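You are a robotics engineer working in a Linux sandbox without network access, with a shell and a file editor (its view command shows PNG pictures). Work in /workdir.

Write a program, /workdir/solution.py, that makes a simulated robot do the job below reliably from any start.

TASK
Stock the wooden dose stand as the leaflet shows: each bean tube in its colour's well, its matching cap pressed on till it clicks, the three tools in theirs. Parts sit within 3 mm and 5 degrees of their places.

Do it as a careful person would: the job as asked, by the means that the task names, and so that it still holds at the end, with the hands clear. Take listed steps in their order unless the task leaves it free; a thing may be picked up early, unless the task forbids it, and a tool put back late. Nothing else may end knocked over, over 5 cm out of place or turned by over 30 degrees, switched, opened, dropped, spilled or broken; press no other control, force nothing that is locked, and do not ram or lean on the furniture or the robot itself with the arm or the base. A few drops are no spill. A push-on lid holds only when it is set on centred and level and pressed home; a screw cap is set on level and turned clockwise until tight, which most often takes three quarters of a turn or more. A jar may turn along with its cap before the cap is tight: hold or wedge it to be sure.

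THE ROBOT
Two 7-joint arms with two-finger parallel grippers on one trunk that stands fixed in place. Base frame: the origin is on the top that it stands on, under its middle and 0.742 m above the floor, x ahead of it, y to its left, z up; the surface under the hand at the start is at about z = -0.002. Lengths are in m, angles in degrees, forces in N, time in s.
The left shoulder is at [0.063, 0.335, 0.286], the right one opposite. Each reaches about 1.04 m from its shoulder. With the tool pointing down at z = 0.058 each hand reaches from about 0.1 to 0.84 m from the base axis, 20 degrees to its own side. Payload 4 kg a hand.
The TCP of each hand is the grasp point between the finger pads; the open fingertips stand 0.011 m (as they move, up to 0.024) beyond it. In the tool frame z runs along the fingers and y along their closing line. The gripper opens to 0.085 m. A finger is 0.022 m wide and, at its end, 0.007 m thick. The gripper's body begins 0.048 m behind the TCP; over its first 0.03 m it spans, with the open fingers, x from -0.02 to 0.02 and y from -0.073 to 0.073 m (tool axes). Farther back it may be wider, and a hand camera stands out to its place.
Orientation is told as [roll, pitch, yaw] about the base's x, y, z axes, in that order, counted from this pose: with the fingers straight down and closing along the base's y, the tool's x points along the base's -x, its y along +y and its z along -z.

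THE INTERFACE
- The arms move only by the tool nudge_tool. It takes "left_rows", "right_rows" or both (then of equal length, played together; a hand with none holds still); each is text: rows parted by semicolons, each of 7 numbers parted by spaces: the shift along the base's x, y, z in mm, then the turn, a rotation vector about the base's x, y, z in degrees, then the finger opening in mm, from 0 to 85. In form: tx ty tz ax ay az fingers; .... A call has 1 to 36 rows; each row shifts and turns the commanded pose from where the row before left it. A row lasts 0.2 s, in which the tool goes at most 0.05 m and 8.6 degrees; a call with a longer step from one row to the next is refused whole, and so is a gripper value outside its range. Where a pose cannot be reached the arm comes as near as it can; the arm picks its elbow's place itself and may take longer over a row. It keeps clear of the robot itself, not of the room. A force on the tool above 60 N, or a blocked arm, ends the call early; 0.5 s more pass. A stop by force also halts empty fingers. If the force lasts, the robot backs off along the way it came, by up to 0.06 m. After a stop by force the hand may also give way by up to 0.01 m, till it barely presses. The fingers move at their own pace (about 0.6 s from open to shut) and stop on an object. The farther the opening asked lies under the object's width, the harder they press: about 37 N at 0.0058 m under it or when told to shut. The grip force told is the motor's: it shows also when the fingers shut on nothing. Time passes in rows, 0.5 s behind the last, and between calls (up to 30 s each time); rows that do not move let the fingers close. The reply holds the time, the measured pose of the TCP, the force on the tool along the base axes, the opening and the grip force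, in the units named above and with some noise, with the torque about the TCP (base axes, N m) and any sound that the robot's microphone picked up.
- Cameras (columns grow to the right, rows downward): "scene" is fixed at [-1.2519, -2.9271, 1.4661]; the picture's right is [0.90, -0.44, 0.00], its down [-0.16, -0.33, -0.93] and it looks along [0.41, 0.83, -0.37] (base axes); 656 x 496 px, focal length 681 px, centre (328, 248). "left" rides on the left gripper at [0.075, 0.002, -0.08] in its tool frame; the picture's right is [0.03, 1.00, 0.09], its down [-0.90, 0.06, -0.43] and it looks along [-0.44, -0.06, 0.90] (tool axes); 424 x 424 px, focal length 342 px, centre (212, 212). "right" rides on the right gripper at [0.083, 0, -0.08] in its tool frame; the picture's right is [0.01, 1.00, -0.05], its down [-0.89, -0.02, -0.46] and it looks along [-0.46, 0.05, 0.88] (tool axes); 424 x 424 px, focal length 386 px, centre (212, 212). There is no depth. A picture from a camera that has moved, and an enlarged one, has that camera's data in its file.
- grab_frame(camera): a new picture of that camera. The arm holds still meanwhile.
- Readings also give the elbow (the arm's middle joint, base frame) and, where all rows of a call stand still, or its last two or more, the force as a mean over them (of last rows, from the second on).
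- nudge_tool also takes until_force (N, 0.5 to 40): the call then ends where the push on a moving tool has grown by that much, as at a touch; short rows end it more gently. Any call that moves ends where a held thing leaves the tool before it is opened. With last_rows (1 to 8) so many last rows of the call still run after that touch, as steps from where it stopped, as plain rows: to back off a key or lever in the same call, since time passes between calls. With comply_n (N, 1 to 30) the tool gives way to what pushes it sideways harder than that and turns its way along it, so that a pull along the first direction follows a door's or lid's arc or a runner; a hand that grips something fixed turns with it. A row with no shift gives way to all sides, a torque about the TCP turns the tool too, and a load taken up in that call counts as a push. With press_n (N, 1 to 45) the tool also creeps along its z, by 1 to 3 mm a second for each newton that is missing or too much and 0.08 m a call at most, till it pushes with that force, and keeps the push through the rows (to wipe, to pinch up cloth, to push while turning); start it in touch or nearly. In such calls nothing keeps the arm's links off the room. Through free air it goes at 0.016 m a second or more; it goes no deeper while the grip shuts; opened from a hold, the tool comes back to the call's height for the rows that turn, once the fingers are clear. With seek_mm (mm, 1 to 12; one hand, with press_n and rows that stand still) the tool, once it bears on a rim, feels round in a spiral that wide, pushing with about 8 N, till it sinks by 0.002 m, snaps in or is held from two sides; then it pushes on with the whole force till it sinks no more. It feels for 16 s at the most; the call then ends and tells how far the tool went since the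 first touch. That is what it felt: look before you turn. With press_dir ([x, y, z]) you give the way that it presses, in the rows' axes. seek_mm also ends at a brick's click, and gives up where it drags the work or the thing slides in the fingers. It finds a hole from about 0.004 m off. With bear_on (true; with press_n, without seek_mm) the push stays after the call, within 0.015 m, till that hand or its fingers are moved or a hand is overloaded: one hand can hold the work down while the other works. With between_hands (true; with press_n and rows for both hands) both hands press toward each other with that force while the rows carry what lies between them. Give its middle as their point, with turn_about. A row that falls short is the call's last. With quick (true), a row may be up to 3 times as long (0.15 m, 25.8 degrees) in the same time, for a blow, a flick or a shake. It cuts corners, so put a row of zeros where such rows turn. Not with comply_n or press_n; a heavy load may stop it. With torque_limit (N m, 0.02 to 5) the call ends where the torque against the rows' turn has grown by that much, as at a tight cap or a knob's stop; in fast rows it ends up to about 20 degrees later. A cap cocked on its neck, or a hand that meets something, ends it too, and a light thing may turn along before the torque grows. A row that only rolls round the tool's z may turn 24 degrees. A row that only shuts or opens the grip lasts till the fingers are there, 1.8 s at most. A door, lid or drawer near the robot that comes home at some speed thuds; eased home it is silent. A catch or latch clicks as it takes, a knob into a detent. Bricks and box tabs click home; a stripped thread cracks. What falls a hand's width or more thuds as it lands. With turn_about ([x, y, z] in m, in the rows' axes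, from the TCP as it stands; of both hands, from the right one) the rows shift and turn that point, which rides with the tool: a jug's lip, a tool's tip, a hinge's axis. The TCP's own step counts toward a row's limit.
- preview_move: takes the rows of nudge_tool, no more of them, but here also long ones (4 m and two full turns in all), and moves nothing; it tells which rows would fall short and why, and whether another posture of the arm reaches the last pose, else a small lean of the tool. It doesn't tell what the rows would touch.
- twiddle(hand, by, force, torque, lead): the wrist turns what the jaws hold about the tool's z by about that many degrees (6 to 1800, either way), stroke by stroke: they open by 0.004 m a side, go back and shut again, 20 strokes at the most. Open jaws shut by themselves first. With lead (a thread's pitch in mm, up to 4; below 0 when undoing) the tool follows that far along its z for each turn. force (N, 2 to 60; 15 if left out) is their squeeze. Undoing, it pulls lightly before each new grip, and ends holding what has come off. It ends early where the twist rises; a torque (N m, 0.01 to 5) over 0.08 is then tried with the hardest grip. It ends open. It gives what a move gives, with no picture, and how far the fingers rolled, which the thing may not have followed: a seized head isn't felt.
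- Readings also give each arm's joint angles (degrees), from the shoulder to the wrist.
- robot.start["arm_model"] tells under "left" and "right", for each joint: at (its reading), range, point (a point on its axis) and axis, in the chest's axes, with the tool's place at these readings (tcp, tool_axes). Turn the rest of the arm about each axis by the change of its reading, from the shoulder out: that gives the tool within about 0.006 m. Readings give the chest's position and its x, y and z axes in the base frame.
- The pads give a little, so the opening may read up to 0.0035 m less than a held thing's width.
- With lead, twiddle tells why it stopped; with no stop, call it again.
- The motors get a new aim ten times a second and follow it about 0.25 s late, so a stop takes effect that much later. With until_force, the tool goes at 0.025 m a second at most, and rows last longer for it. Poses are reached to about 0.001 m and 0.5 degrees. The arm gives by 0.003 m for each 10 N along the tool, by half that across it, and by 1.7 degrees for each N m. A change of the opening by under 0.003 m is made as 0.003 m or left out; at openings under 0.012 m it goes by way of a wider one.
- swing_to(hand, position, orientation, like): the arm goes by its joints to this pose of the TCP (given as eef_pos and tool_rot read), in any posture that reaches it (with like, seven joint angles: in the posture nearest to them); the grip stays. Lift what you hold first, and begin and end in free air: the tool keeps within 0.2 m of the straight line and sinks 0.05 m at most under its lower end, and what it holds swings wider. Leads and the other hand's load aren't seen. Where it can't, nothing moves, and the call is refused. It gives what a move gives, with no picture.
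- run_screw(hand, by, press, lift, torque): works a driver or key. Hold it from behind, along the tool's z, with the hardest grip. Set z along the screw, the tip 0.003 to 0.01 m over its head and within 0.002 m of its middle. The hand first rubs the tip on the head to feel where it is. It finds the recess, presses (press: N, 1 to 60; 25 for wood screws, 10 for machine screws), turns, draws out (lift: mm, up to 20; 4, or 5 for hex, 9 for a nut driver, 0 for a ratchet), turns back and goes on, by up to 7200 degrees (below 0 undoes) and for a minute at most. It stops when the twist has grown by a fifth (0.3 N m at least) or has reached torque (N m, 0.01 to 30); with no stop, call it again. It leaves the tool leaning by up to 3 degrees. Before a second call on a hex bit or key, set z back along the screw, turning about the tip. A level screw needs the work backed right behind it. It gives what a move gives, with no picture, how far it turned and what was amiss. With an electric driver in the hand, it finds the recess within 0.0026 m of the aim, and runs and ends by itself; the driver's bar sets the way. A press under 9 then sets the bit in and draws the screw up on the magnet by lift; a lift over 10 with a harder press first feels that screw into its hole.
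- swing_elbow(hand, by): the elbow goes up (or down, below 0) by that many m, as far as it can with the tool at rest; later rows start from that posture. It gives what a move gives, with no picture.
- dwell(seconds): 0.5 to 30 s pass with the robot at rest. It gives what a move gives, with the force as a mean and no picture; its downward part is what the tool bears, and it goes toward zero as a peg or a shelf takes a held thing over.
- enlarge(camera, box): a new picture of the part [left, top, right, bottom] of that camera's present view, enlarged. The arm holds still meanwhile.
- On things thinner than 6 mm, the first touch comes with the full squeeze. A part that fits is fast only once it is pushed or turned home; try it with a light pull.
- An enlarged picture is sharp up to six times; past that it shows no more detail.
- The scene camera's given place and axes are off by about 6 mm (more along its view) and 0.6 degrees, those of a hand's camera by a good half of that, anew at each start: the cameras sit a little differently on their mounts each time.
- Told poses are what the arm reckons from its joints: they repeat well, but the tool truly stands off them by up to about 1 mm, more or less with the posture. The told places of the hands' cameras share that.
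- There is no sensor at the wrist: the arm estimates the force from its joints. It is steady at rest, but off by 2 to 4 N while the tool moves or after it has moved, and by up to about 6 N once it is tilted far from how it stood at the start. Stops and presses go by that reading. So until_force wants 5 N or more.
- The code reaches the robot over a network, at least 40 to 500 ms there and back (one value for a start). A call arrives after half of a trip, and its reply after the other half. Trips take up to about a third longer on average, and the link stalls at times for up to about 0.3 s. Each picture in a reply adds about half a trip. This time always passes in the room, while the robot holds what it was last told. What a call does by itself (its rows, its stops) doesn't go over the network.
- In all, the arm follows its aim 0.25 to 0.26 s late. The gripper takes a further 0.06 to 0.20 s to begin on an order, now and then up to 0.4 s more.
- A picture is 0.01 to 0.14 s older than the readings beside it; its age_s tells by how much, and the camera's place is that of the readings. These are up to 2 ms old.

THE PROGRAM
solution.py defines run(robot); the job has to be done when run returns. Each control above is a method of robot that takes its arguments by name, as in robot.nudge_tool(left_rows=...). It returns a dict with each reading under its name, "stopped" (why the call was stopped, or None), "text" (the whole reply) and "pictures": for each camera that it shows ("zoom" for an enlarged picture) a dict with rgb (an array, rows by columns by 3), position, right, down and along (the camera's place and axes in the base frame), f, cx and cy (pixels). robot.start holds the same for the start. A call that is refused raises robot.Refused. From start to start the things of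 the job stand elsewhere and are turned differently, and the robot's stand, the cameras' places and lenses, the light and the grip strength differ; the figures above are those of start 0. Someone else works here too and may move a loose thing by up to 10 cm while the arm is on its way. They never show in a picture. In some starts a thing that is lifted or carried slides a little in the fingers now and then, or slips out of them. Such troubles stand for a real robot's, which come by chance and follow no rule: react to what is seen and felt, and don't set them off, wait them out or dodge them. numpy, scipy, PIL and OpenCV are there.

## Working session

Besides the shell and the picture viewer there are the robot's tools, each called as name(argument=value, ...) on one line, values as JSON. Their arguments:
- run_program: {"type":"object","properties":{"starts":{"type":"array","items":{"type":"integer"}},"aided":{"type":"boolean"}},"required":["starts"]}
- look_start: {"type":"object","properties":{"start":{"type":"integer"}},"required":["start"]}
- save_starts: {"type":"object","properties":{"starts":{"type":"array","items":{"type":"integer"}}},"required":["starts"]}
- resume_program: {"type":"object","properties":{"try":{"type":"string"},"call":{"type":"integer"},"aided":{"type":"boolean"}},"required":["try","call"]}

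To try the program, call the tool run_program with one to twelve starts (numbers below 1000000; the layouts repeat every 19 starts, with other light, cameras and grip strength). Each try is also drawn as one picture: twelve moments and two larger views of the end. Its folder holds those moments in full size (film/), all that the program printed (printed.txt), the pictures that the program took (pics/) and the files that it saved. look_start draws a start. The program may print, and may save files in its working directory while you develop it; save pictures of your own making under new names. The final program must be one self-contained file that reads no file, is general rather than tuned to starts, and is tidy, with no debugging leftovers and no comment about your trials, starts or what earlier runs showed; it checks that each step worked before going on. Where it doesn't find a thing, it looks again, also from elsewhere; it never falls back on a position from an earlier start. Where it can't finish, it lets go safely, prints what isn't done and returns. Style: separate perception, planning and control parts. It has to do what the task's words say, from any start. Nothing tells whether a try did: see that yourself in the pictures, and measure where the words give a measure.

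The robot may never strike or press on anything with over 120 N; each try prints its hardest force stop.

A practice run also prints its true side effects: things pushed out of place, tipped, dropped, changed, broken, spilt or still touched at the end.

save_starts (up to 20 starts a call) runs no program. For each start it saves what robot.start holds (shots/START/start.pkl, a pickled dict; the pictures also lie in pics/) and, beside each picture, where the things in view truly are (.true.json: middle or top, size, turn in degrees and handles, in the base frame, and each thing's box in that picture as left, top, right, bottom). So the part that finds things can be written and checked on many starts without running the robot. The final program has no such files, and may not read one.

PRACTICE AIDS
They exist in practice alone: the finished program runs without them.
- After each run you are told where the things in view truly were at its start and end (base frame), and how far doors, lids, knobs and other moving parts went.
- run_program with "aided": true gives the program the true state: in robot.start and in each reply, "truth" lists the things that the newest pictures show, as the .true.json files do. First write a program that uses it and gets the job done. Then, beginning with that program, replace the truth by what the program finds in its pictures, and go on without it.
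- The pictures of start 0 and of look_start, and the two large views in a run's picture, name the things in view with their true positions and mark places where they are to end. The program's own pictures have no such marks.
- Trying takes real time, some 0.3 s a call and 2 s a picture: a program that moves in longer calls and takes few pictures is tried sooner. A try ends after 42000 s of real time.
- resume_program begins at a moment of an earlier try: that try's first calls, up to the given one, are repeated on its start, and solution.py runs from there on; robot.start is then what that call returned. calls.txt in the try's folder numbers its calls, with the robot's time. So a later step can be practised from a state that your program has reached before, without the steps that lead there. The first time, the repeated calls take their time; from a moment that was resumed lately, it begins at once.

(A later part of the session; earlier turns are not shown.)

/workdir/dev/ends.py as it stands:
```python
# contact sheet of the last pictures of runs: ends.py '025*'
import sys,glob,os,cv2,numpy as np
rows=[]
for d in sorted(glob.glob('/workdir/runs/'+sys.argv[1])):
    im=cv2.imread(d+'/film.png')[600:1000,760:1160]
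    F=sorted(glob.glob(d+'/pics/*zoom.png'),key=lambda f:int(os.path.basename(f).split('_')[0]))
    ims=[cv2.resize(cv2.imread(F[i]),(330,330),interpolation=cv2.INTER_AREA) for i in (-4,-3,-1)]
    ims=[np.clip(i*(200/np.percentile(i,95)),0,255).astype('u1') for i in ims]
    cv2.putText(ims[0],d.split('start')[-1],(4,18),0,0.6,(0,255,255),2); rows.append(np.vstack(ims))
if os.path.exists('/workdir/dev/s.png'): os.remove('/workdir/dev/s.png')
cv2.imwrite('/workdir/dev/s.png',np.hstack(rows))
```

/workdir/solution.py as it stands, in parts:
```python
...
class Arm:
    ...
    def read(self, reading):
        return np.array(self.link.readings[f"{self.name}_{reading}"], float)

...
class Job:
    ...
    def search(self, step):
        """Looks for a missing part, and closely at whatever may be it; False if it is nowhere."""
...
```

run_program(starts=[149,150,151,152,153,154,155])

```text
start 149: the program ran to its end; ended at 1202 s after 870 calls; force stops 0; side effects: none; picture: runs/028_start149/film.png
truly, at the start (base frame, m): bean tube middle [0.423, 0.023, 0.047], turned -18.0 degrees; bean tube middle [0.153, 0.178, 0.047], turned 33.0 degrees; bean tube middle [0.559, 0.189, 0.047], turned 133.0 degrees; bean tube middle [0.213, 0.359, 0.047], turned 31.0 degrees; bean tube middle [0.425, 0.128, 0.047], turned -37.0 degrees; bean tube middle [0.079, 0.251, 0.047], turned -158.0 degrees; bean tube middle [0.268, 0.361, 0.047], turned -136.0 degrees; bean mister middle [0.39, 0.26, 0.043], turned -144.0 degrees; grinder brush middle [0.499, 0.201, 0.056], turned 72.0 degrees; dosing funnel middle [0.592, 0.308, 0.02], turned 123.0 degrees; tube cap middle [0.213, -0.22, 0.004], turned 168.0 degrees; tube cap middle [0.375, -0.371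, 0.004], turned 113.0 degrees; tube cap middle [0.403, -0.178, 0.004], turned 27.0 degrees; tube cap middle [0.168, 0.04, 0.004], turned -169.0 degrees; leaflet middle [0.574, -0.092, 0.138], turned -96.0 degrees; dose stand middle [0.291, -0.019, 0.017], turned -100.0 degrees
truly, at the end (base frame, m): bean tube middle [0.349, 0.085, 0.06], turned -18.0 degrees; bean tube middle [0.339, 0.03, 0.06], turned -3.0 degrees; bean tube middle [0.33, -0.026, 0.06], turned -11.0 degrees; bean tube middle [0.32, -0.081, 0.06], turned -11.0 degrees; bean tube middle [0.311, -0.136, 0.06], turned -109.0 degrees; bean tube middle [0.284, 0.096, 0.06], turned 119.0 degrees; bean tube middle [0.275, 0.041, 0.06], turned 164.0 degrees; bean mister middle [0.265, -0.015, 0.052], turned -120.0 degrees; grinder brush middle [0.256, -0.07, 0.065], turned 6.0 degrees; dosing funnel middle [0.246, -0.126, 0.045], turned 45.0 degrees; tube cap middle [0.349, 0.085, 0.11], turned 162.0 degrees; tube cap middle [0.339, 0.03, 0.11], turned 39.0 degrees; tube cap middle [0.33, -0.026, 0.11], turned 141.0 degrees; tube cap middle [0.32, -0.081, 0.11], turned 50.0 degrees; tube cap middle [0.311, -0.136, 0.11], turned 89.0 degrees; tube cap middle [0.284, 0.096, 0.11], turned 28.0 degrees
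The stand is stocked.

start 150: the program ran to its end; ended at 1217 s after 850 calls; force stops 0; side effects: none; picture: runs/028_start150/film.png
truly, at the start (base frame, m): bean tube middle [0.318, 0.353, 0.049], turned -147.0 degrees; bean tube middle [0.149, 0.272, 0.049], turned -74.0 degrees; bean tube middle [0.556, 0.264, 0.049], turned -87.0 degrees; bean tube middle [0.433, 0.134, 0.049], turned 118.0 degrees; bean tube middle [0.35, 0.167, 0.049], turned 21.0 degrees; bean tube middle [0.185, 0.125, 0.049], turned 129.0 degrees; bean tube middle [0.266, 0.343, 0.049], turned 164.0 degrees; bean mister middle [0.359, 0.284, 0.045], turned -77.0 degrees; grinder brush middle [0.468, 0.232, 0.058], turned 55.0 degrees; dosing funnel middle [0.438, -0.008, 0.023], turned -30.0 degrees; tube cap middle [0.428, -0.192, 0.007], turned -165.0 degrees; tube cap middle [0.34, -0.254, 0.007], turned -104.0 degrees; tube cap middle [0.329, -0.322, 0.007], turned -130.0 degrees; tube cap middle [0.528, -0.334, 0.007], turned 113.0 degrees; leaflet middle [0.595, -0.052, 0.124], turned -91.0 degrees; tube holder middle [0.359, 0.257, 0.01], turned -89.0 degrees
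truly, at the end (base frame, m): bean tube middle [0.357, 0.098, 0.062], turned 176.0 degrees; bean tube middle [0.358, 0.043, 0.062], turned -122.0 degrees; bean tube middle [0.36, -0.011, 0.062], turned -133.0 degrees; bean tube middle [0.361, -0.066, 0.062], turned 71.0 degrees; bean tube middle [0.362, -0.121, 0.062], turned -9.0 degrees; bean tube middle [0.293, 0.097, 0.062], turned -152.0 degrees; bean tube middle [0.295, 0.042, 0.062], turned 74.0 degrees; bean mister middle [0.296, -0.013, 0.054], turned -90.0 degrees; grinder brush middle [0.297, -0.068, 0.067], turned 61.0 degrees; dosing funnel middle [0.299, -0.122, 0.047], turned -30.0 degrees; tube cap middle [0.357, 0.098, 0.11], turned -170.0 degrees; tube cap middle [0.358, 0.043, 0.11], turned 99.0 degrees; tube cap middle [0.36, -0.011, 0.11], turned -56.0 degrees; tube cap middle [0.361, -0.066, 0.11], turned 90.0 degrees; tube cap middle [0.362, -0.121, 0.11], turned 14.0 degrees; tube cap middle [0.293, 0.097, 0.11], turned 65.0 degrees
The stand is stocked.

start 151: the program ran to its end; ended at 1113 s after 867 calls; force stops 0; side effects: none; picture: runs/028_start151/film.png
truly, at the start (base frame, m): bean tube middle [0.251, 0.184, 0.05], turned -58.0 degrees; bean tube middle [0.562, 0.259, 0.05], turned -94.0 degrees; bean tube middle [0.188, 0.04, 0.05], turned -171.0 degrees; bean tube middle [0.492, 0.093, 0.05], turned -101.0 degrees; bean tube middle [0.463, 0.387, 0.05], turned -51.0 degrees; bean tube middle [0.391, 0.393, 0.05], turned 166.0 degrees; bean tube middle [0.124, 0.204, 0.05], turned -103.0 degrees; bean mister middle [0.392, 0.299, 0.045], turned -41.0 degrees; grinder brush middle [0.506, 0.251, 0.059], turned -169.0 degrees; dosing funnel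 middle [0.322, 0.376, 0.023], turned 88.0 degrees; tube cap middle [0.213, -0.187, 0.006], turned 62.0 degrees; tube cap middle [0.341, -0.256, 0.006], turned 10.0 degrees; tube cap middle [0.225, -0.074, 0.006], turned -157.0 degrees; tube cap middle [0.284, -0.281, 0.006], turned -19.0 degrees; tube cap middle [0.498, -0.247, 0.006], turned 137.0 degrees; tube cap middle [0.477, -0.055, 0.006], turned -103.0 degrees
truly, at the end (base frame, m): bean tube middle [0.388, 0.118, 0.063], turned -52.0 degrees; bean tube middle [0.391, 0.062, 0.063], turned -171.0 degrees; bean tube middle [0.395, 0.006, 0.063], turned -147.0 degrees; bean tube middle [0.399, -0.05, 0.063], turned -114.0 degrees; bean tube middle [0.402, -0.106, 0.063], turned -69.0 degrees; bean tube middle [0.323, 0.114, 0.063], turned 88.0 degrees; bean tube middle [0.327, 0.058, 0.063], turned -137.0 degrees; bean mister middle [0.33, 0.002, 0.054], turned 88.0 degrees; grinder brush middle [0.333, -0.054, 0.068], turned 137.0 degrees; dosing funnel middle [0.337, -0.11, 0.047], turned 22.0 degrees; tube cap middle [0.388, 0.118, 0.112], turned 93.0 degrees; tube cap middle [0.391, 0.062, 0.112], turned 70.0 degrees; tube cap middle [0.395, 0.006, 0.112], turned -103.0 degrees; tube cap middle [0.399, -0.05, 0.112], turned 15.0 degrees; tube cap middle [0.402, -0.106, 0.112], turned -145.0 degrees; tube cap middle [0.323, 0.114, 0.112], turned -109.0 degrees
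The stand is stocked.

start 152: the program ran to its end; ended at 1202 s after 936 calls; force stops 0; side effects: none; picture: runs/028_start152/film.png
truly, at the start (base frame, m): bean tube middle [0.084, 0.156, 0.049], turned -40.0 degrees; bean tube middle [0.433, 0.103, 0.049], turned -127.0 degrees; bean tube middle [0.144, 0.103, 0.049], turned -107.0 degrees; bean tube middle [0.337, 0.326, 0.049], turned -142.0 degrees; bean tube middle [0.407, 0.047, 0.049], turned 66.0 degrees; bean tube middle [0.401, 0.341, 0.049], turned -41.0 degrees; bean tube middle [0.15, 0.225, 0.049], turned -94.0 degrees; bean mister middle [0.366, 0.229, 0.044], turned -144.0 degrees; grinder brush middle [0.469, 0.169, 0.057], turned -82.0 degrees; dosing funnel middle [0.586, 0.17, 0.022], turned -14.0 degrees; tube cap middle [0.363, -0.341, 0.007], turned -143.0 degrees; tube cap middle [0.198, 0.021, 0.007], turned -38.0 degrees; tube cap middle [0.178, -0.078, 0.007], turned -97.0 degrees; tube cap middle [0.287, -0.25, 0.007], turned 60.0 degrees; tube cap middle [0.348, -0.235, 0.007], turned 13.0 degrees; tube cap middle [0.091, -0.079, 0.007], turned 115.0 degrees
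truly, at the end (base frame, m): bean tube middle [0.344, 0.072, 0.061], turned -5.0 degrees; bean tube middle [0.343, 0.017, 0.061], turned -127.0 degrees; bean tube middle [0.343, -0.037, 0.061], turned -70.0 degrees; bean tube middle [0.343, -0.092, 0.061], turned -136.0 degrees; bean tube middle [0.342, -0.146, 0.061], turned -24.0 degrees; bean tube middle [0.281, 0.072, 0.061], turned -125.0 degrees; bean tube middle [0.28, 0.018, 0.061], turned -160.0 degrees; bean mister middle [0.28, -0.036, 0.053], turned -132.0 degrees; grinder brush middle [0.28, -0.091, 0.066], turned -124.0 degrees; dosing funnel middle [0.28, -0.146, 0.046], turned -104.0 degrees; tube cap middle [0.344, 0.072, 0.109], turned -113.0 degrees; tube cap middle [0.343, 0.017, 0.109], turned -128.0 degrees; tube cap middle [0.343, -0.037, 0.109], turned -19.0 degrees; tube cap middle [0.343, -0.092, 0.109], turned 103.0 degrees; tube cap middle [0.342, -0.146, 0.109], turned -8.0 degrees; tube cap middle [0.281, 0.072, 0.109], turned 84.0 degrees
blue cap: it is not where it was
The stand is stocked.

start 153: the program ran to its end; ended at 1363 s after 1039 calls; force stops 0; side effects: none; picture: runs/028_start153/film.png
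truly, at the start (base frame, m): bean tube middle [0.191, 0.3, 0.045], turned 71.0 degrees; bean tube middle [0.131, 0.102, 0.045], turned 144.0 degrees; bean tube middle [0.203, 0.219, 0.045], turned -13.0 degrees; bean tube middle [0.121, 0.263, 0.045], turned -20.0 degrees; bean tube middle [0.133, 0.048, 0.045], turned -91.0 degrees; bean tube middle [0.616, 0.225, 0.045], turned -4.0 degrees; bean mister middle [0.398, 0.331, 0.041], turned -92.0 degrees; grinder brush middle [0.487, 0.256, 0.053], turned -91.0 degrees; dosing funnel middle [0.475, 0.161, 0.019], turned -34.0 degrees; tube cap middle [0.449, 0.007, 0.004], turned -166.0 degrees; tube cap middle [0.363, -0.174, 0.004], turned 45.0 degrees; tube cap middle [0.221, -0.214, 0.004], turned 179.0 degrees; tube cap middle [0.413, -0.29, 0.004], turned -127.0 degrees; tube cap middle [0.415, -0.193, 0.004], turned 124.0 degrees; leaflet middle [0.627, -0.038, 0.13], turned -90.0 degrees; tube holder middle [0.392, 0.305, 0.007], turned -103.0 degrees
truly, at the end (base frame, m): bean tube middle [0.375, 0.129, 0.057], turned 47.0 degrees; bean tube middle [0.374, 0.076, 0.057], turned 131.0 degrees; bean tube middle [0.375, 0.023, 0.057], turned -10.0 degrees; bean tube middle [0.375, -0.031, 0.057], turned -56.0 degrees; bean tube middle [0.375, -0.083, 0.057], turned -78.0 degrees; bean tube middle [0.313, 0.129, 0.057], turned -139.0 degrees; bean tube middle [0.313, 0.076, 0.057], turned 169.0 degrees; bean mister middle [0.313, 0.022, 0.049], turned -140.0 degrees; grinder brush middle [0.313, -0.03, 0.062], turned -175.0 degrees; dosing funnel middle [0.313, -0.084, 0.043], turned 3.0 degrees; tube cap middle [0.375, 0.129, 0.104], turned -112.0 degrees; tube cap middle [0.374, 0.076, 0.104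], turned 10.0 degrees; tube cap middle [0.375, 0.023, 0.104], turned 117.0 degrees; tube cap middle [0.375, -0.031, 0.104], turned -150.0 degrees; tube cap middle [0.375, -0.083, 0.104], turned 82.0 degrees; tube cap middle [0.313, 0.129, 0.104], turned -127.0 degrees
The stand is stocked.

start 154: the program ran to its end; ended at 1457 s after 870 calls; force stops 0; side effects: none; picture: runs/028_start154/film.png
truly, at the start (base frame, m): bean tube middle [0.43, 0.123, 0.046], turned -8.0 degrees; bean tube middle [0.153, 0.092, 0.046], turned 88.0 degrees; bean tube middle [0.122, 0.227, 0.046], turned -143.0 degrees; bean tube middle [0.505, 0.297, 0.046], turned -70.0 degrees; bean tube middle [0.388, 0.337, 0.046], turned -166.0 degrees; bean tube middle [0.568, 0.214, 0.046], turned 18.0 degrees; bean mister middle [0.328, 0.266, 0.041], turned -74.0 degrees; grinder brush middle [0.442, 0.217, 0.055], turned -168.0 degrees; dosing funnel middle [0.172, 0.312, 0.018], turned 178.0 degrees; tube cap middle [0.398, -0.094, 0.002], turned 56.0 degrees; dose stand middle [0.289, -0.029, 0.015], turned -87.0 degrees; leaflet middle [0.568, -0.044, 0.12], turned -87.0 degrees; tube holder middle [0.329, 0.239, 0.006], turned -87.0 degrees
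truly, at the end (base frame, m): bean tube middle [0.322, 0.086, 0.058], turned -20.0 degrees; bean tube middle [0.325, 0.029, 0.058], turned -25.0 degrees; bean tube middle [0.328, -0.027, 0.058], turned 99.0 degrees; bean tube middle [0.331, -0.084, 0.058], turned -167.0 degrees; bean tube middle [0.334, -0.14, 0.058], turned -124.0 degrees; bean tube middle [0.257, 0.083, 0.058], turned 98.0 degrees; bean tube middle [0.26, 0.026, 0.058], turned -84.0 degrees; bean mister middle [0.263, -0.03, 0.05], turned -121.0 degrees; grinder brush middle [0.266, -0.087, 0.063], turned 126.0 degrees; dosing funnel middle [0.269, -0.142, 0.043], turned 46.0 degrees; tube cap middle [0.322, 0.086, 0.108], turned 123.0 degrees; tube cap middle [0.325, 0.029, 0.108], turned 102.0 degrees; tube cap middle [0.328, -0.027, 0.108], turned -25.0 degrees; tube cap middle [0.331, -0.084, 0.108], turned -10.0 degrees; tube cap middle [0.334, -0.14, 0.108], turned 65.0 degrees; tube cap middle [0.257, 0.083, 0.108], turned -94.0 degrees
The stand is stocked.

start 155: the program ran to its end; ended at 1369 s after 1000 calls; force stops 0; side effects: none; picture: runs/028_start155/film.png
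truly, at the start (base frame, m): bean tube middle [0.162, 0.237, 0.049], turned 116.0 degrees; bean tube middle [0.649, 0.392, 0.049], turned -117.0 degrees; bean tube middle [0.459, 0.463, 0.049], turned 65.0 degrees; bean tube middle [0.265, 0.054, 0.049], turned 55.0 degrees; bean tube middle [0.378, 0.452, 0.049], turned 52.0 degrees; bean tube middle [0.464, 0.257, 0.049], turned 168.0 degrees; bean mister middle [0.446, 0.368, 0.045], turned 12.0 degrees; grinder brush middle [0.548, 0.307, 0.058], turned 175.0 degrees; dosing funnel middle [0.537, 0.434, 0.023], turned 37.0 degrees; tube cap middle [0.11, -0.119, 0.008], turned -173.0 degrees; tube cap middle [0.225, -0.034, 0.008], turned 149.0 degrees; tube cap middle [0.186, -0.113, 0.008], turned -145.0 degrees; tube cap middle [0.448, -0.241, 0.008], turned 72.0 degrees; tube cap middle [0.482, -0.046, 0.008], turned -51.0 degrees; tube cap middle [0.421, -0.166, 0.008], turned -66.0 degrees; tube cap middle [0.129, -0.256, 0.008], turned 33.0 degrees
truly, at the end (base frame, m): bean tube middle [0.424, 0.186, 0.062], turned 134.0 degrees; bean tube middle [0.42, 0.132, 0.062], turned 131.0 degrees; bean tube middle [0.417, 0.078, 0.062], turned -176.0 degrees; bean tube middle [0.413, 0.024, 0.062], turned 58.0 degrees; bean tube middle [0.409, -0.03, 0.062], turned 55.0 degrees; bean tube middle [0.362, 0.189, 0.062], turned 99.0 degrees; bean tube middle [0.358, 0.136, 0.062], turned 93.0 degrees; bean mister middle [0.354, 0.082, 0.054], turned -42.0 degrees; grinder brush middle [0.351, 0.028, 0.066], turned 144.0 degrees; dosing funnel middle [0.347, -0.026, 0.047], turned -71.0 degrees; tube cap middle [0.424, 0.186, 0.109], turned -126.0 degrees; tube cap middle [0.42, 0.132, 0.109], turned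 -162.0 degrees; tube cap middle [0.417, 0.078, 0.109], turned -103.0 degrees; tube cap middle [0.413, 0.024, 0.109], turned 84.0 degrees; tube cap middle [0.409, -0.03, 0.109], turned 4.0 degrees; tube cap middle [0.362, 0.189, 0.109], turned -54.0 degrees
white cap: it slipped out of the fingers
The stand is stocked.
```

```bash
cd /workdir; sed -i 's/(330,330)/(285,285)/' dev/ends.py; python3 dev/ends.py '028*'
```

```text
(no output)
```

View /workdir/dev/s.png

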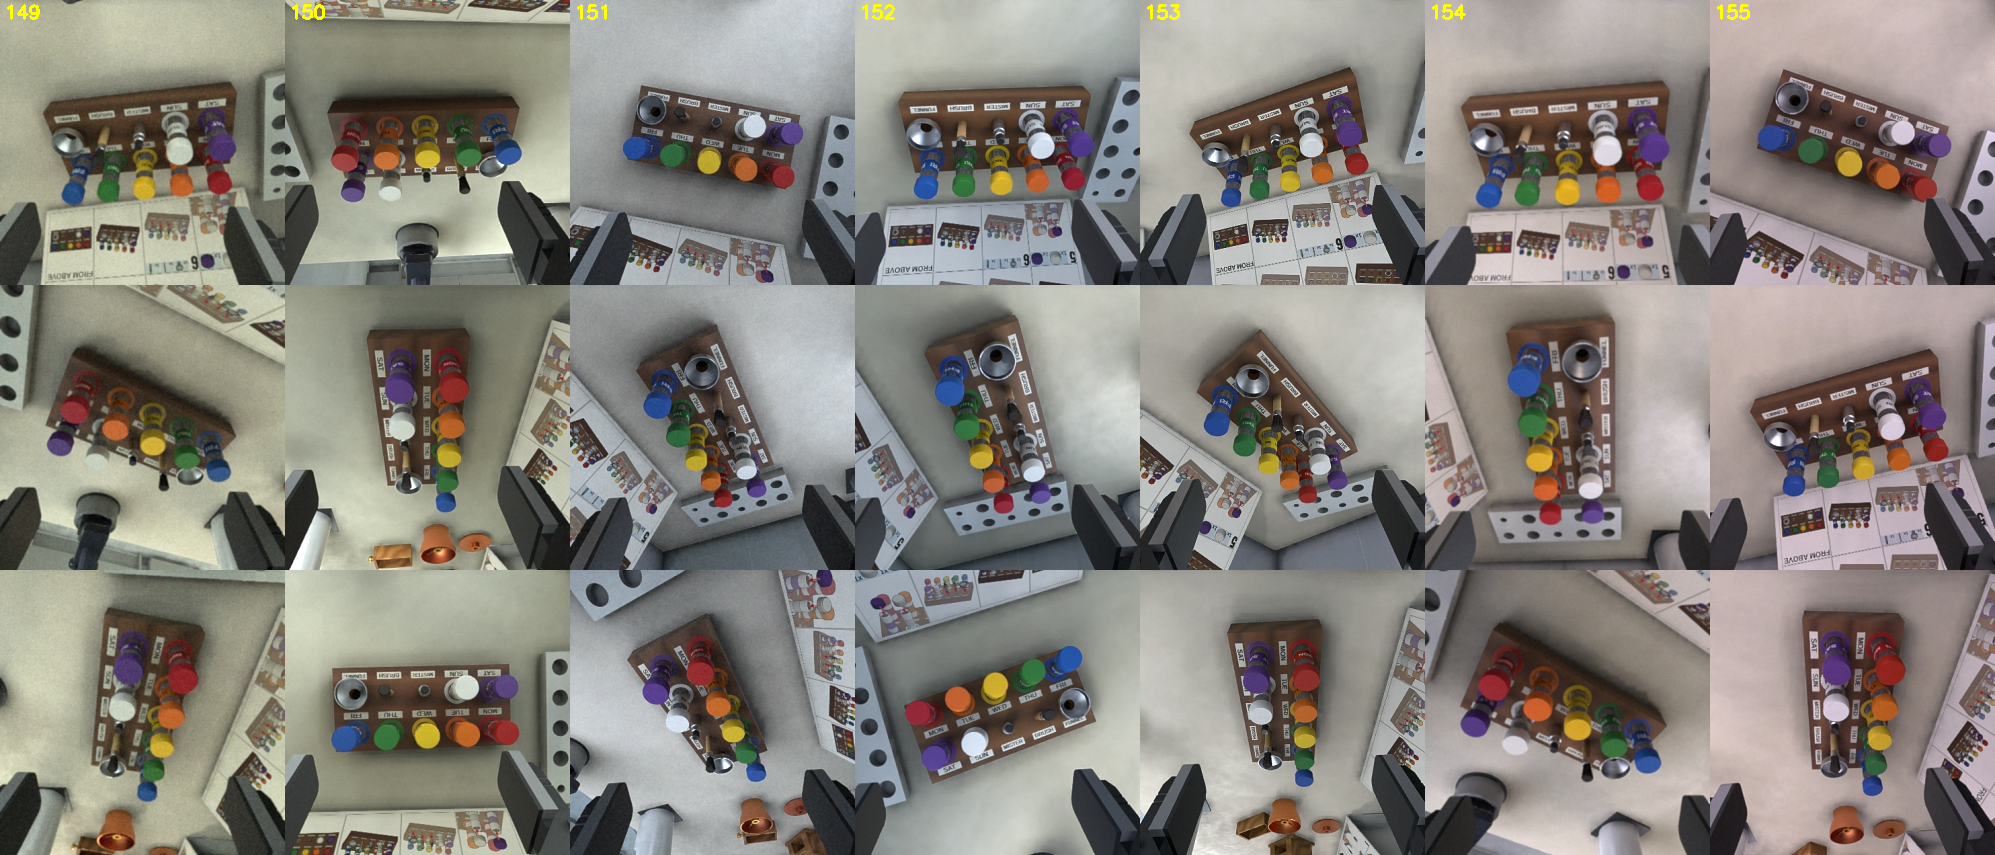

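```bash
cd /workdir && rm -rf runs/028*/pics; cat src/15_kit.py; python3 - <<'E'
import ast,re
s=open('solution.py').read(); t=ast.parse(s)
print([l for l in s.split('\n') if re.search(r'\b(trial|run \d|start \d|starts|debug|TODO|earlier|practice|aided)\b',l,re.I)])
print([l.strip() for l in s.split('\n') if 'print(' in l])
names=[n.name for n in ast.walk(t) if isinstance(n,(ast.FunctionDef,ast.ClassDef))]+[x.id for n in t.body if isinstance(n,ast.Assign) for a in n.targets for x in ast.walk(a) if isinstance(x,ast.Name)]
print('unused',[n for n in names if len(re.findall(r'\b'+n+r'\b',s))<2 and not n.startswith('__')])
print('longest',sorted(((n.end_lineno-n.lineno+1,n.name) for n in ast.walk(t) if isinstance(n,ast.FunctionDef)),reverse=True)[:5])
E
grep -n "^# [A-Z]" solution.py | cut -c1-130
```

```text
# ==================================================================================================
# The kit, at its nominal size; the true size is measured on the stand
# ==================================================================================================

# The materials that parts are known by, the most telling first, and how much of each shows well.
CUE_LEVELS = dict(label=0.5, plastic=0.85, black=0.9, beans=0.85, wood=0.5, metal=0.95)


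@dataclass(frozen=True)
class Shape:
    """A kind of round part."""
    name: str
    sections: tuple       # each: material, bottom, top, lower radius, upper radius, in mm
    grip_height: float    # where it is pinched
    grip_depth: float     # how far the fingertips reach past that point
    seat_height: float    # where its foot ends up, from the stand's top
    seat_depth: float     # how far it slides into its seat
    clear_score: float    # what it scores in pictures that show it well

    @cached_property
    def profile(self):
        return np.array([section[1:] for section in self.sections]) * MM

    @cached_property
    def materials(self):
        return [section[0] for section in self.sections]

    @cached_property
    def cues(self):
        return [material for material in CUE_LEVELS if material in self.materials]

    @cached_property
    def cue_height(self):
        return self.profile[self.materials.index(self.cues[0]), :2].mean()

    @cached_property
    def height(self):
        return self.profile[:, 1].max()

    @cached_property
    def radius(self):
        return self.profile[:, 2:].max()

    @cached_property
    def slip_room(self):
        """How far it can slide down between the pads before it drops."""
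        return self.height - self.grip_height + self.grip_depth

    @cached_property
    def is_slender(self):
        return self.height > 4 * self.radius

    def radius_at(self, height):
        return max(np.interp(height, row[:2], row[2:], 0, 0) for row in self.profile)


TUBE = Shape("tube", (("glass", 0, 46.7, 13.2, 13.3), ("beans", 4, 46.7, 10.7, 10.7),
                      ("label", 46.7, 72.1, 13.5, 13.5), ("beans", 72.1, 90.5, 10.8, 10.8),
                      ("glass", 72.1, 100.4, 13.4, 13.0)), 0.083, 0.014, -0.028, 0.028, 0.64)
CAP = Shape("cap", (("plastic", 0, 16.1, 16.7, 15.8),), 0.009, 0.007, 0.062, 0.0095, 0.78)
MISTER = Shape("mister", (("metal", 0, 56.7, 8.55, 8.55), ("metal", 56.7, 67.3, 7.25, 7.2),
                          ("black", 67.3, 79.8, 5.6, 5.35)), 0.051, 0.005, -0.0265, 0.0265, 0.5)
BRUSH = Shape("brush", (("wood", 0, 68.7, 6.1, 6.1), ("metal", 68.7, 80.1, 6.5, 6.3),
                        ("black", 80.1, 105.2, 6.0, 8.2)), 0.075, 0.012, -0.0265, 0.0265, 0.54)
FUNNEL = Shape("funnel", (("metal", 0, 20.7, 11.05, 11.05), ("metal", 20.7, 35.7, 11.05, 23.8),
                          ("metal", 35.7, 47.5, 23.8, 23.8), ("hollow", 0, 20.7, 9.3, 9.3),
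                          ("hollow", 20.7, 36.6, 9.3, 22.1), ("hollow", 36.6, 47.5, 22.1, 22.1)),
               0.042, 0.007, -0.017, 0.017, 0.7)
CAP_BORE = 0.0135

COLOURS = ("red", "orange", "yellow", "green", "blue", "purple", "white")
WHITE = COLOURS.index("white")

# The leaflet's steps, as shape and well: each row's tubes and then their caps, at last the tools.
ROW_STEPS = [(shape, well) for row in (range(5), (5, 6)) for shape in (TUBE, CAP) for well in row]
TOOL_STEPS = [(FUNNEL, 9), (BRUSH, 8), (MISTER, 7)]
STEPS = ROW_STEPS + TOOL_STEPS

STAND_HEIGHT = 0.0412
STAND_CORNERS = np.array([[-0.07345, -0.14315, -STAND_HEIGHT], [0.0601, 0.14315, 0.0]])
WELLS = lattice([0.03155, -0.03155], 0.0545 * np.arange(2, -3, -1), [0.0])
WELL_RADII = np.array([14.0] * 7 + [9.05, 6.6, 11.45]) * MM
RING_RADIUS = 0.0206


@dataclass
class Stand:
    """The dose stand: the middle of its top, with x toward the back row."""
    pose: np.ndarray
    scale: float = 1.0

    @property
    def wells(self):
        return transform(self.pose, WELLS * self.scale)

    @property
    def rings(self):
        """Points on the coloured ring round each tube's well."""
        return self.wells[:len(COLOURS), None] + 0.85 * RING_RADIUS * self.scale * circle(UP, 18)

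    @property
    def table_height(self):
        return self.pose[2, 3] - STAND_HEIGHT * self.scale

    @property
    def block(self):
        return Block(self.pose, *STAND_CORNERS * self.scale)

    def bore_room(self, points):
        """How far inside the bore of a well each point is, as seen from above."""
        distances = norm(points[..., None, :2] - self.wells[:, :2])
        return (WELL_RADII * self.scale - distances).max(axis=-1)

    def seat(self, shape, well):
        """The part as it is to stand in the end."""
        foot = self.wells[well] + shape.seat_height * self.scale * UP
        return Part(shape, self.scale, foot, UP, well)


@dataclass(eq=False)
class Part:
    """A part where it was last seen: the middle of its foot, and its axis from foot to top."""
    shape: Shape
    scale: float
    foot: np.ndarray
    axis: np.ndarray
    well: int

    def __getitem__(self, index):
        return replace(self, foot=self.foot[index], axis=self.axis[index])

    def at(self, height):
        """The point on the axis at this nominal height."""
        return self.foot + height * self.scale * self.axis

    @property
    def step(self):
        return self.shape, self.well

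    @property
    def grip(self):
        return self.at(self.shape.grip_height)

    @property
    def middle(self):
        return self.at(self.shape.height / 2)

    @property
    def top(self):
        return self.at(self.shape.height)

    @property
    def radius(self):
        return self.shape.radius * self.scale

    @property
    def rod(self):
        return Rod(self.foot, self.top, self.radius)

    @property
    def on_end(self):
        return abs(self.axis[2]) > np.cos(7 * DEG)

    @property
    def flipped(self):
        """The part the other way round, with its first cue in the same place."""
        return replace(self, foot=self.at(2 * self.shape.cue_height), axis=-self.axis)

    def moved(self, pose):
        return replace(self, foot=pose[:3, :3] @ self.foot + pose[:3, 3],
                       axis=pose[:3, :3] @ self.axis)

    def distance_to(self, other):
        return np.maximum(norm(self.foot - other.foot), norm(self.top - other.top))


['        trial = setting_poses(load, np.zeros(3), 0.0)', '        sink = min(*heights(part_hull(load), trial), *heights(hand_hull(0.0), trial) - 2 * MM)']
['print(f"{step_name(step)}: {setback}")', 'print(f"Stopped: {setback}")', 'print("Not done: " + ", ".join(undone) if undone else "The stand is stocked.")']
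unused []
longest [(32, 'complete'), (30, 'follow_load'), (26, 'explore'), (25, 'outline'), (24, 'route')]
20:# Geometry
205:# The kit, at its nominal size; the true size is measured on the stand
208:# The materials that parts are known by, the most telling first, and how much of each shows well.
277:# The leaflet's steps, as shape and well: each row's tubes and then their caps, at last the tools.
381:# Perception
659:# From the table's far left corner: the far wall, and the left one by, under and behind its window.
1285:# Planning
1290:# Places along the arm's two links toward the elbow, and the room each needs as the elbow drifts.
1720:# Control
1881:# The job
1884:# Stations of the left arm, in its coordinates; the right arm mirrors them.
1890:# The yaw and the tilt of the left hand for close pictures of the stand.
```

run_program(starts=[156,157,158,160,161,162])

```text
start 156: the program ran to its end; ended at 1260 s after 982 calls; force stops 0; side effects: none; picture: runs/029_start156/film.png
truly, at the start (base frame, m): bean tube middle [0.323, 0.225, 0.048], turned -53.0 degrees; bean tube middle [0.16, 0.376, 0.048], turned -97.0 degrees; bean tube middle [0.438, 0.064, 0.048], turned -176.0 degrees; bean tube middle [0.425, 0.334, 0.054], turned -133.0 degrees; bean tube middle [0.519, 0.406, 0.048], turned -176.0 degrees; bean tube middle [0.149, 0.295, 0.048], turned -176.0 degrees; bean tube middle [0.439, 0.419, 0.048], turned -5.0 degrees; bean mister middle [0.372, 0.334, 0.044], turned -141.0 degrees; grinder brush middle [0.477, 0.28, 0.057], turned -13.0 degrees; dosing funnel middle [0.342, 0.402, 0.022], turned 142.0 degrees; tube cap middle [0.172, -0.023, 0.007], turned 26.0 degrees; tube cap middle [0.429, -0.044, 0.007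], turned -36.0 degrees; tube cap middle [0.368, -0.185, 0.007], turned -56.0 degrees; tube cap middle [0.523, -0.265, 0.007], turned -36.0 degrees; tube cap middle [0.084, -0.166, 0.007], turned 74.0 degrees; leaflet middle [0.597, 0.015, 0.136], turned -89.0 degrees
truly, at the end (base frame, m): bean tube middle [0.353, 0.151, 0.061], turned -69.0 degrees; bean tube middle [0.352, 0.097, 0.061], turned 173.0 degrees; bean tube middle [0.352, 0.043, 0.061], turned 168.0 degrees; bean tube middle [0.351, -0.01, 0.061], turned 155.0 degrees; bean tube middle [0.35, -0.064, 0.061], turned 143.0 degrees; bean tube middle [0.291, 0.151, 0.061], turned 23.0 degrees; bean tube middle [0.29, 0.098, 0.061], turned -65.0 degrees; bean mister middle [0.289, 0.044, 0.053], turned 159.0 degrees; grinder brush middle [0.288, -0.01, 0.065], turned -49.0 degrees; dosing funnel middle [0.288, -0.064, 0.046], turned 45.0 degrees; tube cap middle [0.353, 0.151, 0.108], turned 68.0 degrees; tube cap middle [0.352, 0.097, 0.108], turned -97.0 degrees; tube cap middle [0.352, 0.043, 0.108], turned 9.0 degrees; tube cap middle [0.351, -0.01, 0.108], turned -107.0 degrees; tube cap middle [0.35, -0.064, 0.108], turned -134.0 degrees; tube cap middle [0.291, 0.151, 0.108], turned -50.0 degrees
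yellow cap: it is not where it was
The stand is stocked.

start 157: the program ran to its end; ended at 1644 s after 946 calls; force stops 0; side effects: none; picture: runs/029_start157/film.png
truly, at the start (base frame, m): bean tube middle [0.176, 0.106, 0.05], turned 133.0 degrees; bean tube middle [0.649, 0.242, 0.05], turned 85.0 degrees; bean tube middle [0.429, 0.094, 0.05], turned -48.0 degrees; bean tube middle [0.579, 0.247, 0.05], turned -91.0 degrees; bean tube middle [0.197, 0.432, 0.05], turned -110.0 degrees; bean tube middle [0.2, 0.275, 0.05], turned -5.0 degrees; bean tube middle [0.483, 0.21, 0.05], turned 129.0 degrees; bean mister middle [0.384, 0.334, 0.045], turned 124.0 degrees; grinder brush middle [0.495, 0.281, 0.059], turned 74.0 degrees; dosing funnel middle [0.432, 0.401, 0.023], turned 156.0 degrees; tube cap middle [0.472, -0.313, 0.007], turned -149.0 degrees; tube cap middle [0.265, -0.185, 0.007], turned -70.0 degrees; tube cap middle [0.277, -0.235, 0.007], turned -151.0 degrees; tube cap middle [0.03, -0.118, 0.007], turned -63.0 degrees; tube cap middle [0.43, -0.102, 0.007], turned -122.0 degrees; dose stand middle [0.318, 0.034, 0.02], turned -92.0 degrees
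truly, at the end (base frame, m): bean tube middle [0.362, 0.144, 0.063], turned 163.0 degrees; bean tube middle [0.36, 0.088, 0.063], turned 46.0 degrees; bean tube middle [0.357, 0.032, 0.063], turned -121.0 degrees; bean tube middle [0.355, -0.024, 0.063], turned -174.0 degrees; bean tube middle [0.352, -0.079, 0.063], turned -165.0 degrees; bean tube middle [0.297, 0.147, 0.063], turned 13.0 degrees; bean tube middle [0.295, 0.091, 0.063], turned 39.0 degrees; bean mister middle [0.293, 0.035, 0.054], turned 70.0 degrees; grinder brush middle [0.29, -0.02, 0.068], turned 44.0 degrees; dosing funnel middle [0.287, -0.076, 0.047], turned 38.0 degrees; tube cap middle [0.362, 0.144, 0.112], turned -161.0 degrees; tube cap middle [0.36, 0.088, 0.112], turned -82.0 degrees; tube cap middle [0.357, 0.032, 0.112], turned 146.0 degrees; tube cap middle [0.355, -0.024, 0.112], turned -133.0 degrees; tube cap middle [0.352, -0.079, 0.112], turned -34.0 degrees; tube cap middle [0.297, 0.147, 0.112], turned -95.0 degrees
white cap: it is not where it was
The stand is stocked.

start 158: the program ran to its end; ended at 1018 s after 783 calls; force stops 0; side effects: none; picture: runs/029_start158/film.png
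truly, at the start (base frame, m): bean tube middle [0.473, -0.031, 0.046], turned 180.0 degrees; bean tube middle [0.447, 0.189, 0.046], turned 31.0 degrees; bean tube middle [0.241, 0.172, 0.046], turned -30.0 degrees; bean tube middle [0.186, 0.181, 0.046], turned -173.0 degrees; bean tube middle [0.27, 0.247, 0.046], turned 151.0 degrees; bean tube middle [0.431, 0.446, 0.046], turned 158.0 degrees; bean mister middle [0.391, 0.388, 0.042], turned 27.0 degrees; grinder brush middle [0.492, 0.327, 0.054], turned -131.0 degrees; tube cap middle [0.46, -0.218, 0.005], turned -60.0 degrees; tube cap middle [0.373, -0.136, 0.005], turned 0.0 degrees; tube cap middle [0.462, -0.105, 0.005], turned 64.0 degrees; tube holder middle [0.389, 0.361, 0.008], turned -94.0 degrees; leaflet middle [0.626, 0.067, 0.138], turned -79.0 degrees; copper hopper middle [0.398, -0.286, 0.029], turned -80.0 degrees; dose stand middle [0.354, 0.081, 0.017], turned -84.0 degrees
truly, at the end (base frame, m): bean tube middle [0.379, 0.191, 0.058], turned -162.0 degrees; bean tube middle [0.385, 0.137, 0.058], turned -11.0 degrees; bean tube middle [0.391, 0.084, 0.058], turned -84.0 degrees; bean tube middle [0.397, 0.031, 0.058], turned 163.0 degrees; bean tube middle [0.403, -0.021, 0.058], turned 104.0 degrees; bean tube middle [0.317, 0.184, 0.058], turned 65.0 degrees; bean tube middle [0.324, 0.13, 0.058], turned 104.0 degrees; bean mister middle [0.391, 0.388, 0.042], turned 27.0 degrees; grinder brush middle [0.336, 0.025, 0.063], turned 174.0 degrees; dosing funnel middle [0.341, -0.029, 0.044], turned 134.0 degrees; tube cap middle [0.379, 0.191, 0.105], turned 61.0 degrees; tube cap middle [0.385, 0.137, 0.105], turned -11.0 degrees; tube cap middle [0.391, 0.084, 0.105], turned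 149.0 degrees; tube cap middle [0.397, 0.031, 0.105], turned -1.0 degrees; tube cap middle [0.403, -0.021, 0.105], turned -88.0 degrees; tube cap middle [0.317, 0.184, 0.105], turned -12.0 degrees
mister: there is no way to take it
mister: there is no way to take it
mister: there is no way to take it
mister: there is no way to take it
mister: there is no way to take it
mister: there is no way to take it
mister: there is no way to take it
mister: there is no way to take it
mister: there is no way to take it
mister: there is no way to take it
mister: there is no way to take it
mister: there is no way to take it
mister: there is no way to take it
mister: there is no way to take it
mister: there is no way to take it
mister: there is no way to take it
mister: there is no way to take it
mister: there is no way to take it
Not done: mister

start 160: the program ran to its end; ended at 1387 s after 938 calls; force stops 0; side effects: none; picture: runs/029_start160/film.png
truly, at the start (base frame, m): bean tube middle [0.157, 0.22, 0.04], turned -171.0 degrees; bean tube middle [0.445, 0.028, 0.04], turned 104.0 degrees; bean tube middle [0.394, 0.341, 0.04], turned -110.0 degrees; bean tube middle [0.4, 0.061, 0.04], turned 131.0 degrees; bean tube middle [0.449, 0.133, 0.04], turned -146.0 degrees; bean tube middle [0.091, 0.226, 0.04], turned -15.0 degrees; bean tube middle [0.181, 0.135, 0.04], turned -31.0 degrees; bean mister middle [0.378, 0.264, 0.036], turned -125.0 degrees; grinder brush middle [0.485, 0.212, 0.048], turned -143.0 degrees; dosing funnel middle [0.36, 0.143, 0.014], turned -78.0 degrees; tube cap middle [0.156, 0.055, -0.002], turned 81.0 degrees; tube cap middle [0.155, -0.326, -0.002], turned -102.0 degrees; tube cap middle [0.097, -0.155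, -0.002], turned -99.0 degrees; tube cap middle [0.396, -0.019, -0.002], turned -86.0 degrees; tube cap middle [0.394, -0.143, -0.002], turned -166.0 degrees; tube cap middle [0.192, -0.053, -0.002], turned -103.0 degrees
truly, at the end (base frame, m): bean tube middle [0.343, 0.07, 0.052], turned -148.0 degrees; bean tube middle [0.337, 0.016, 0.052], turned 56.0 degrees; bean tube middle [0.331, -0.038, 0.052], turned -129.0 degrees; bean tube middle [0.325, -0.091, 0.052], turned 41.0 degrees; bean tube middle [0.319, -0.145, 0.052], turned 178.0 degrees; bean tube middle [0.28, 0.076, 0.052], turned -105.0 degrees; bean tube middle [0.275, 0.023, 0.052], turned -74.0 degrees; bean mister middle [0.269, -0.031, 0.044], turned -137.0 degrees; grinder brush middle [0.263, -0.085, 0.057], turned 151.0 degrees; dosing funnel middle [0.257, -0.138, 0.037], turned -121.0 degrees; tube cap middle [0.343, 0.07, 0.1], turned 39.0 degrees; tube cap middle [0.337, 0.016, 0.1], turned -60.0 degrees; tube cap middle [0.331, -0.038, 0.1], turned -21.0 degrees; tube cap middle [0.325, -0.091, 0.1], turned -14.0 degrees; tube cap middle [0.319, -0.145, 0.1], turned -106.0 degrees; tube cap middle [0.28, 0.076, 0.1], turned -56.0 degrees
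The stand is stocked.

start 161: the program ran to its end; ended at 1373 s after 952 calls; force stops 0; side effects: none; picture: runs/029_start161/film.png
truly, at the start (base frame, m): bean tube middle [0.363, 0.362, 0.042], turned -139.0 degrees; bean tube middle [0.147, 0.022, 0.042], turned 3.0 degrees; bean tube middle [0.582, 0.292, 0.042], turned 142.0 degrees; bean tube middle [0.16, 0.342, 0.042], turned 46.0 degrees; bean tube middle [0.44, 0.363, 0.042], turned -61.0 degrees; bean tube middle [0.403, 0.044, 0.042], turned -96.0 degrees; bean mister middle [0.338, 0.296, 0.038], turned 19.0 degrees; grinder brush middle [0.449, 0.256, 0.05], turned -148.0 degrees; dosing funnel middle [0.14, 0.225, 0.016], turned -96.0 degrees; tube cap middle [0.391, -0.065, 0.001], turned -70.0 degrees; tube cap middle [0.286, -0.243, 0.001], turned -159.0 degrees; tube cap middle [0.44, -0.213, 0.001], turned -73.0 degrees; tube cap middle [0.405, -0.169, 0.001], turned -63.0 degrees; tube cap middle [0.541, -0.28, 0.001], turned 13.0 degrees; tube holder middle [0.341, 0.269, 0.004], turned -83.0 degrees; leaflet middle [0.564, -0.016, 0.123], turned -87.0 degrees
truly, at the end (base frame, m): bean tube middle [0.317, 0.11, 0.054], turned 179.0 degrees; bean tube middle [0.319, 0.056, 0.054], turned 51.0 degrees; bean tube middle [0.322, 0.003, 0.054], turned -169.0 degrees; bean tube middle [0.324, -0.051, 0.054], turned -27.0 degrees; bean tube middle [0.327, -0.105, 0.054], turned -174.0 degrees; bean tube middle [0.254, 0.107, 0.054], turned -170.0 degrees; bean tube middle [0.258, 0.054, 0.054], turned -59.0 degrees; bean mister middle [0.26, 0.001, 0.046], turned 43.0 degrees; grinder brush middle [0.262, -0.054, 0.059], turned -51.0 degrees; dosing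 funnel middle [0.265, -0.107, 0.04], turned -84.0 degrees; tube cap middle [0.317, 0.11, 0.102], turned -44.0 degrees; tube cap middle [0.319, 0.056, 0.102], turned 19.0 degrees; tube cap middle [0.322, 0.003, 0.102], turned -100.0 degrees; tube cap middle [0.324, -0.051, 0.102], turned -126.0 degrees; tube cap middle [0.327, -0.105, 0.102], turned -75.0 degrees; tube cap middle [0.254, 0.107, 0.102], turned -177.0 degrees
The stand is stocked.

start 162: the program ran to its end; ended at 1797 s after 1122 calls; force stops 0; side effects: none; picture: runs/029_start162/film.png
truly, at the start (base frame, m): bean tube middle [0.458, 0.179, 0.047], turned 8.0 degrees; bean tube middle [0.445, 0.105, 0.047], turned 136.0 degrees; bean tube middle [0.38, 0.395, 0.047], turned -88.0 degrees; bean tube middle [0.43, 0.41, 0.047], turned -58.0 degrees; bean tube middle [0.534, 0.31, 0.047], turned 116.0 degrees; bean tube middle [0.125, 0.239, 0.047], turned 20.0 degrees; bean tube middle [0.159, 0.126, 0.047], turned -39.0 degrees; bean mister middle [0.37, 0.318, 0.043], turned -24.0 degrees; grinder brush middle [0.481, 0.279, 0.056], turned -19.0 degrees; dosing funnel middle [0.244, 0.378, 0.022], turned -154.0 degrees; tube cap middle [0.218, -0.23, 0.006], turned -21.0 degrees; tube cap middle [0.456, -0.014, 0.006], turned -148.0 degrees; tube cap middle [0.474, -0.242, 0.006], turned 89.0 degrees; tube cap middle [0.353, -0.159, 0.006], turned -140.0 degrees; tube cap middle [0.155, -0.313, 0.006], turned 143.0 degrees; tube cap middle [0.282, -0.254, 0.006], turned -52.0 degrees
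truly, at the end (base frame, m): bean tube middle [0.364, 0.124, 0.06], turned -10.0 degrees; bean tube middle [0.368, 0.07, 0.06], turned 46.0 degrees; bean tube middle [0.373, 0.017, 0.06], turned -52.0 degrees; bean tube middle [0.377, -0.037, 0.06], turned -71.0 degrees; bean tube middle [0.381, -0.09, 0.06], turned 32.0 degrees; bean tube middle [0.302, 0.119, 0.06], turned 25.0 degrees; bean tube middle [0.306, 0.065, 0.06], turned -21.0 degrees; bean mister middle [0.311, 0.012, 0.052], turned -25.0 degrees; grinder brush middle [0.315, -0.041, 0.064], turned -120.0 degrees; dosing funnel middle [0.297, 0.393, 0.016], turned -137.0 degrees; tube cap middle [0.364, 0.124, 0.107], turned -30.0 degrees; tube cap middle [0.368, 0.07, 0.107], turned 158.0 degrees; tube cap middle [0.373, 0.017, 0.107], turned 113.0 degrees; tube cap middle [0.377, -0.037, 0.107], turned -152.0 degrees; tube cap middle [0.381, -0.09, 0.107], turned 161.0 degrees; tube cap middle [0.302, 0.119, 0.107], turned -159.0 degrees
funnel: it is not where it was
funnel: there is no way to take it
funnel: there is no way to take it
funnel: there is no way to take it
funnel: there is no way to take it
funnel: there is no way to take it
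funnel: there is no way to take it
funnel: there is no way to take it
funnel: there is no way to take it
funnel: there is no way to take it
funnel: there is no way to take it
funnel: there is no way to take it
funnel: there is no way to take it
funnel: there is no way to take it
funnel: there is no way to take it
funnel: there is no way to take it
funnel: there is no way to take it
funnel: there is no way to take it
Not done: funnel
```

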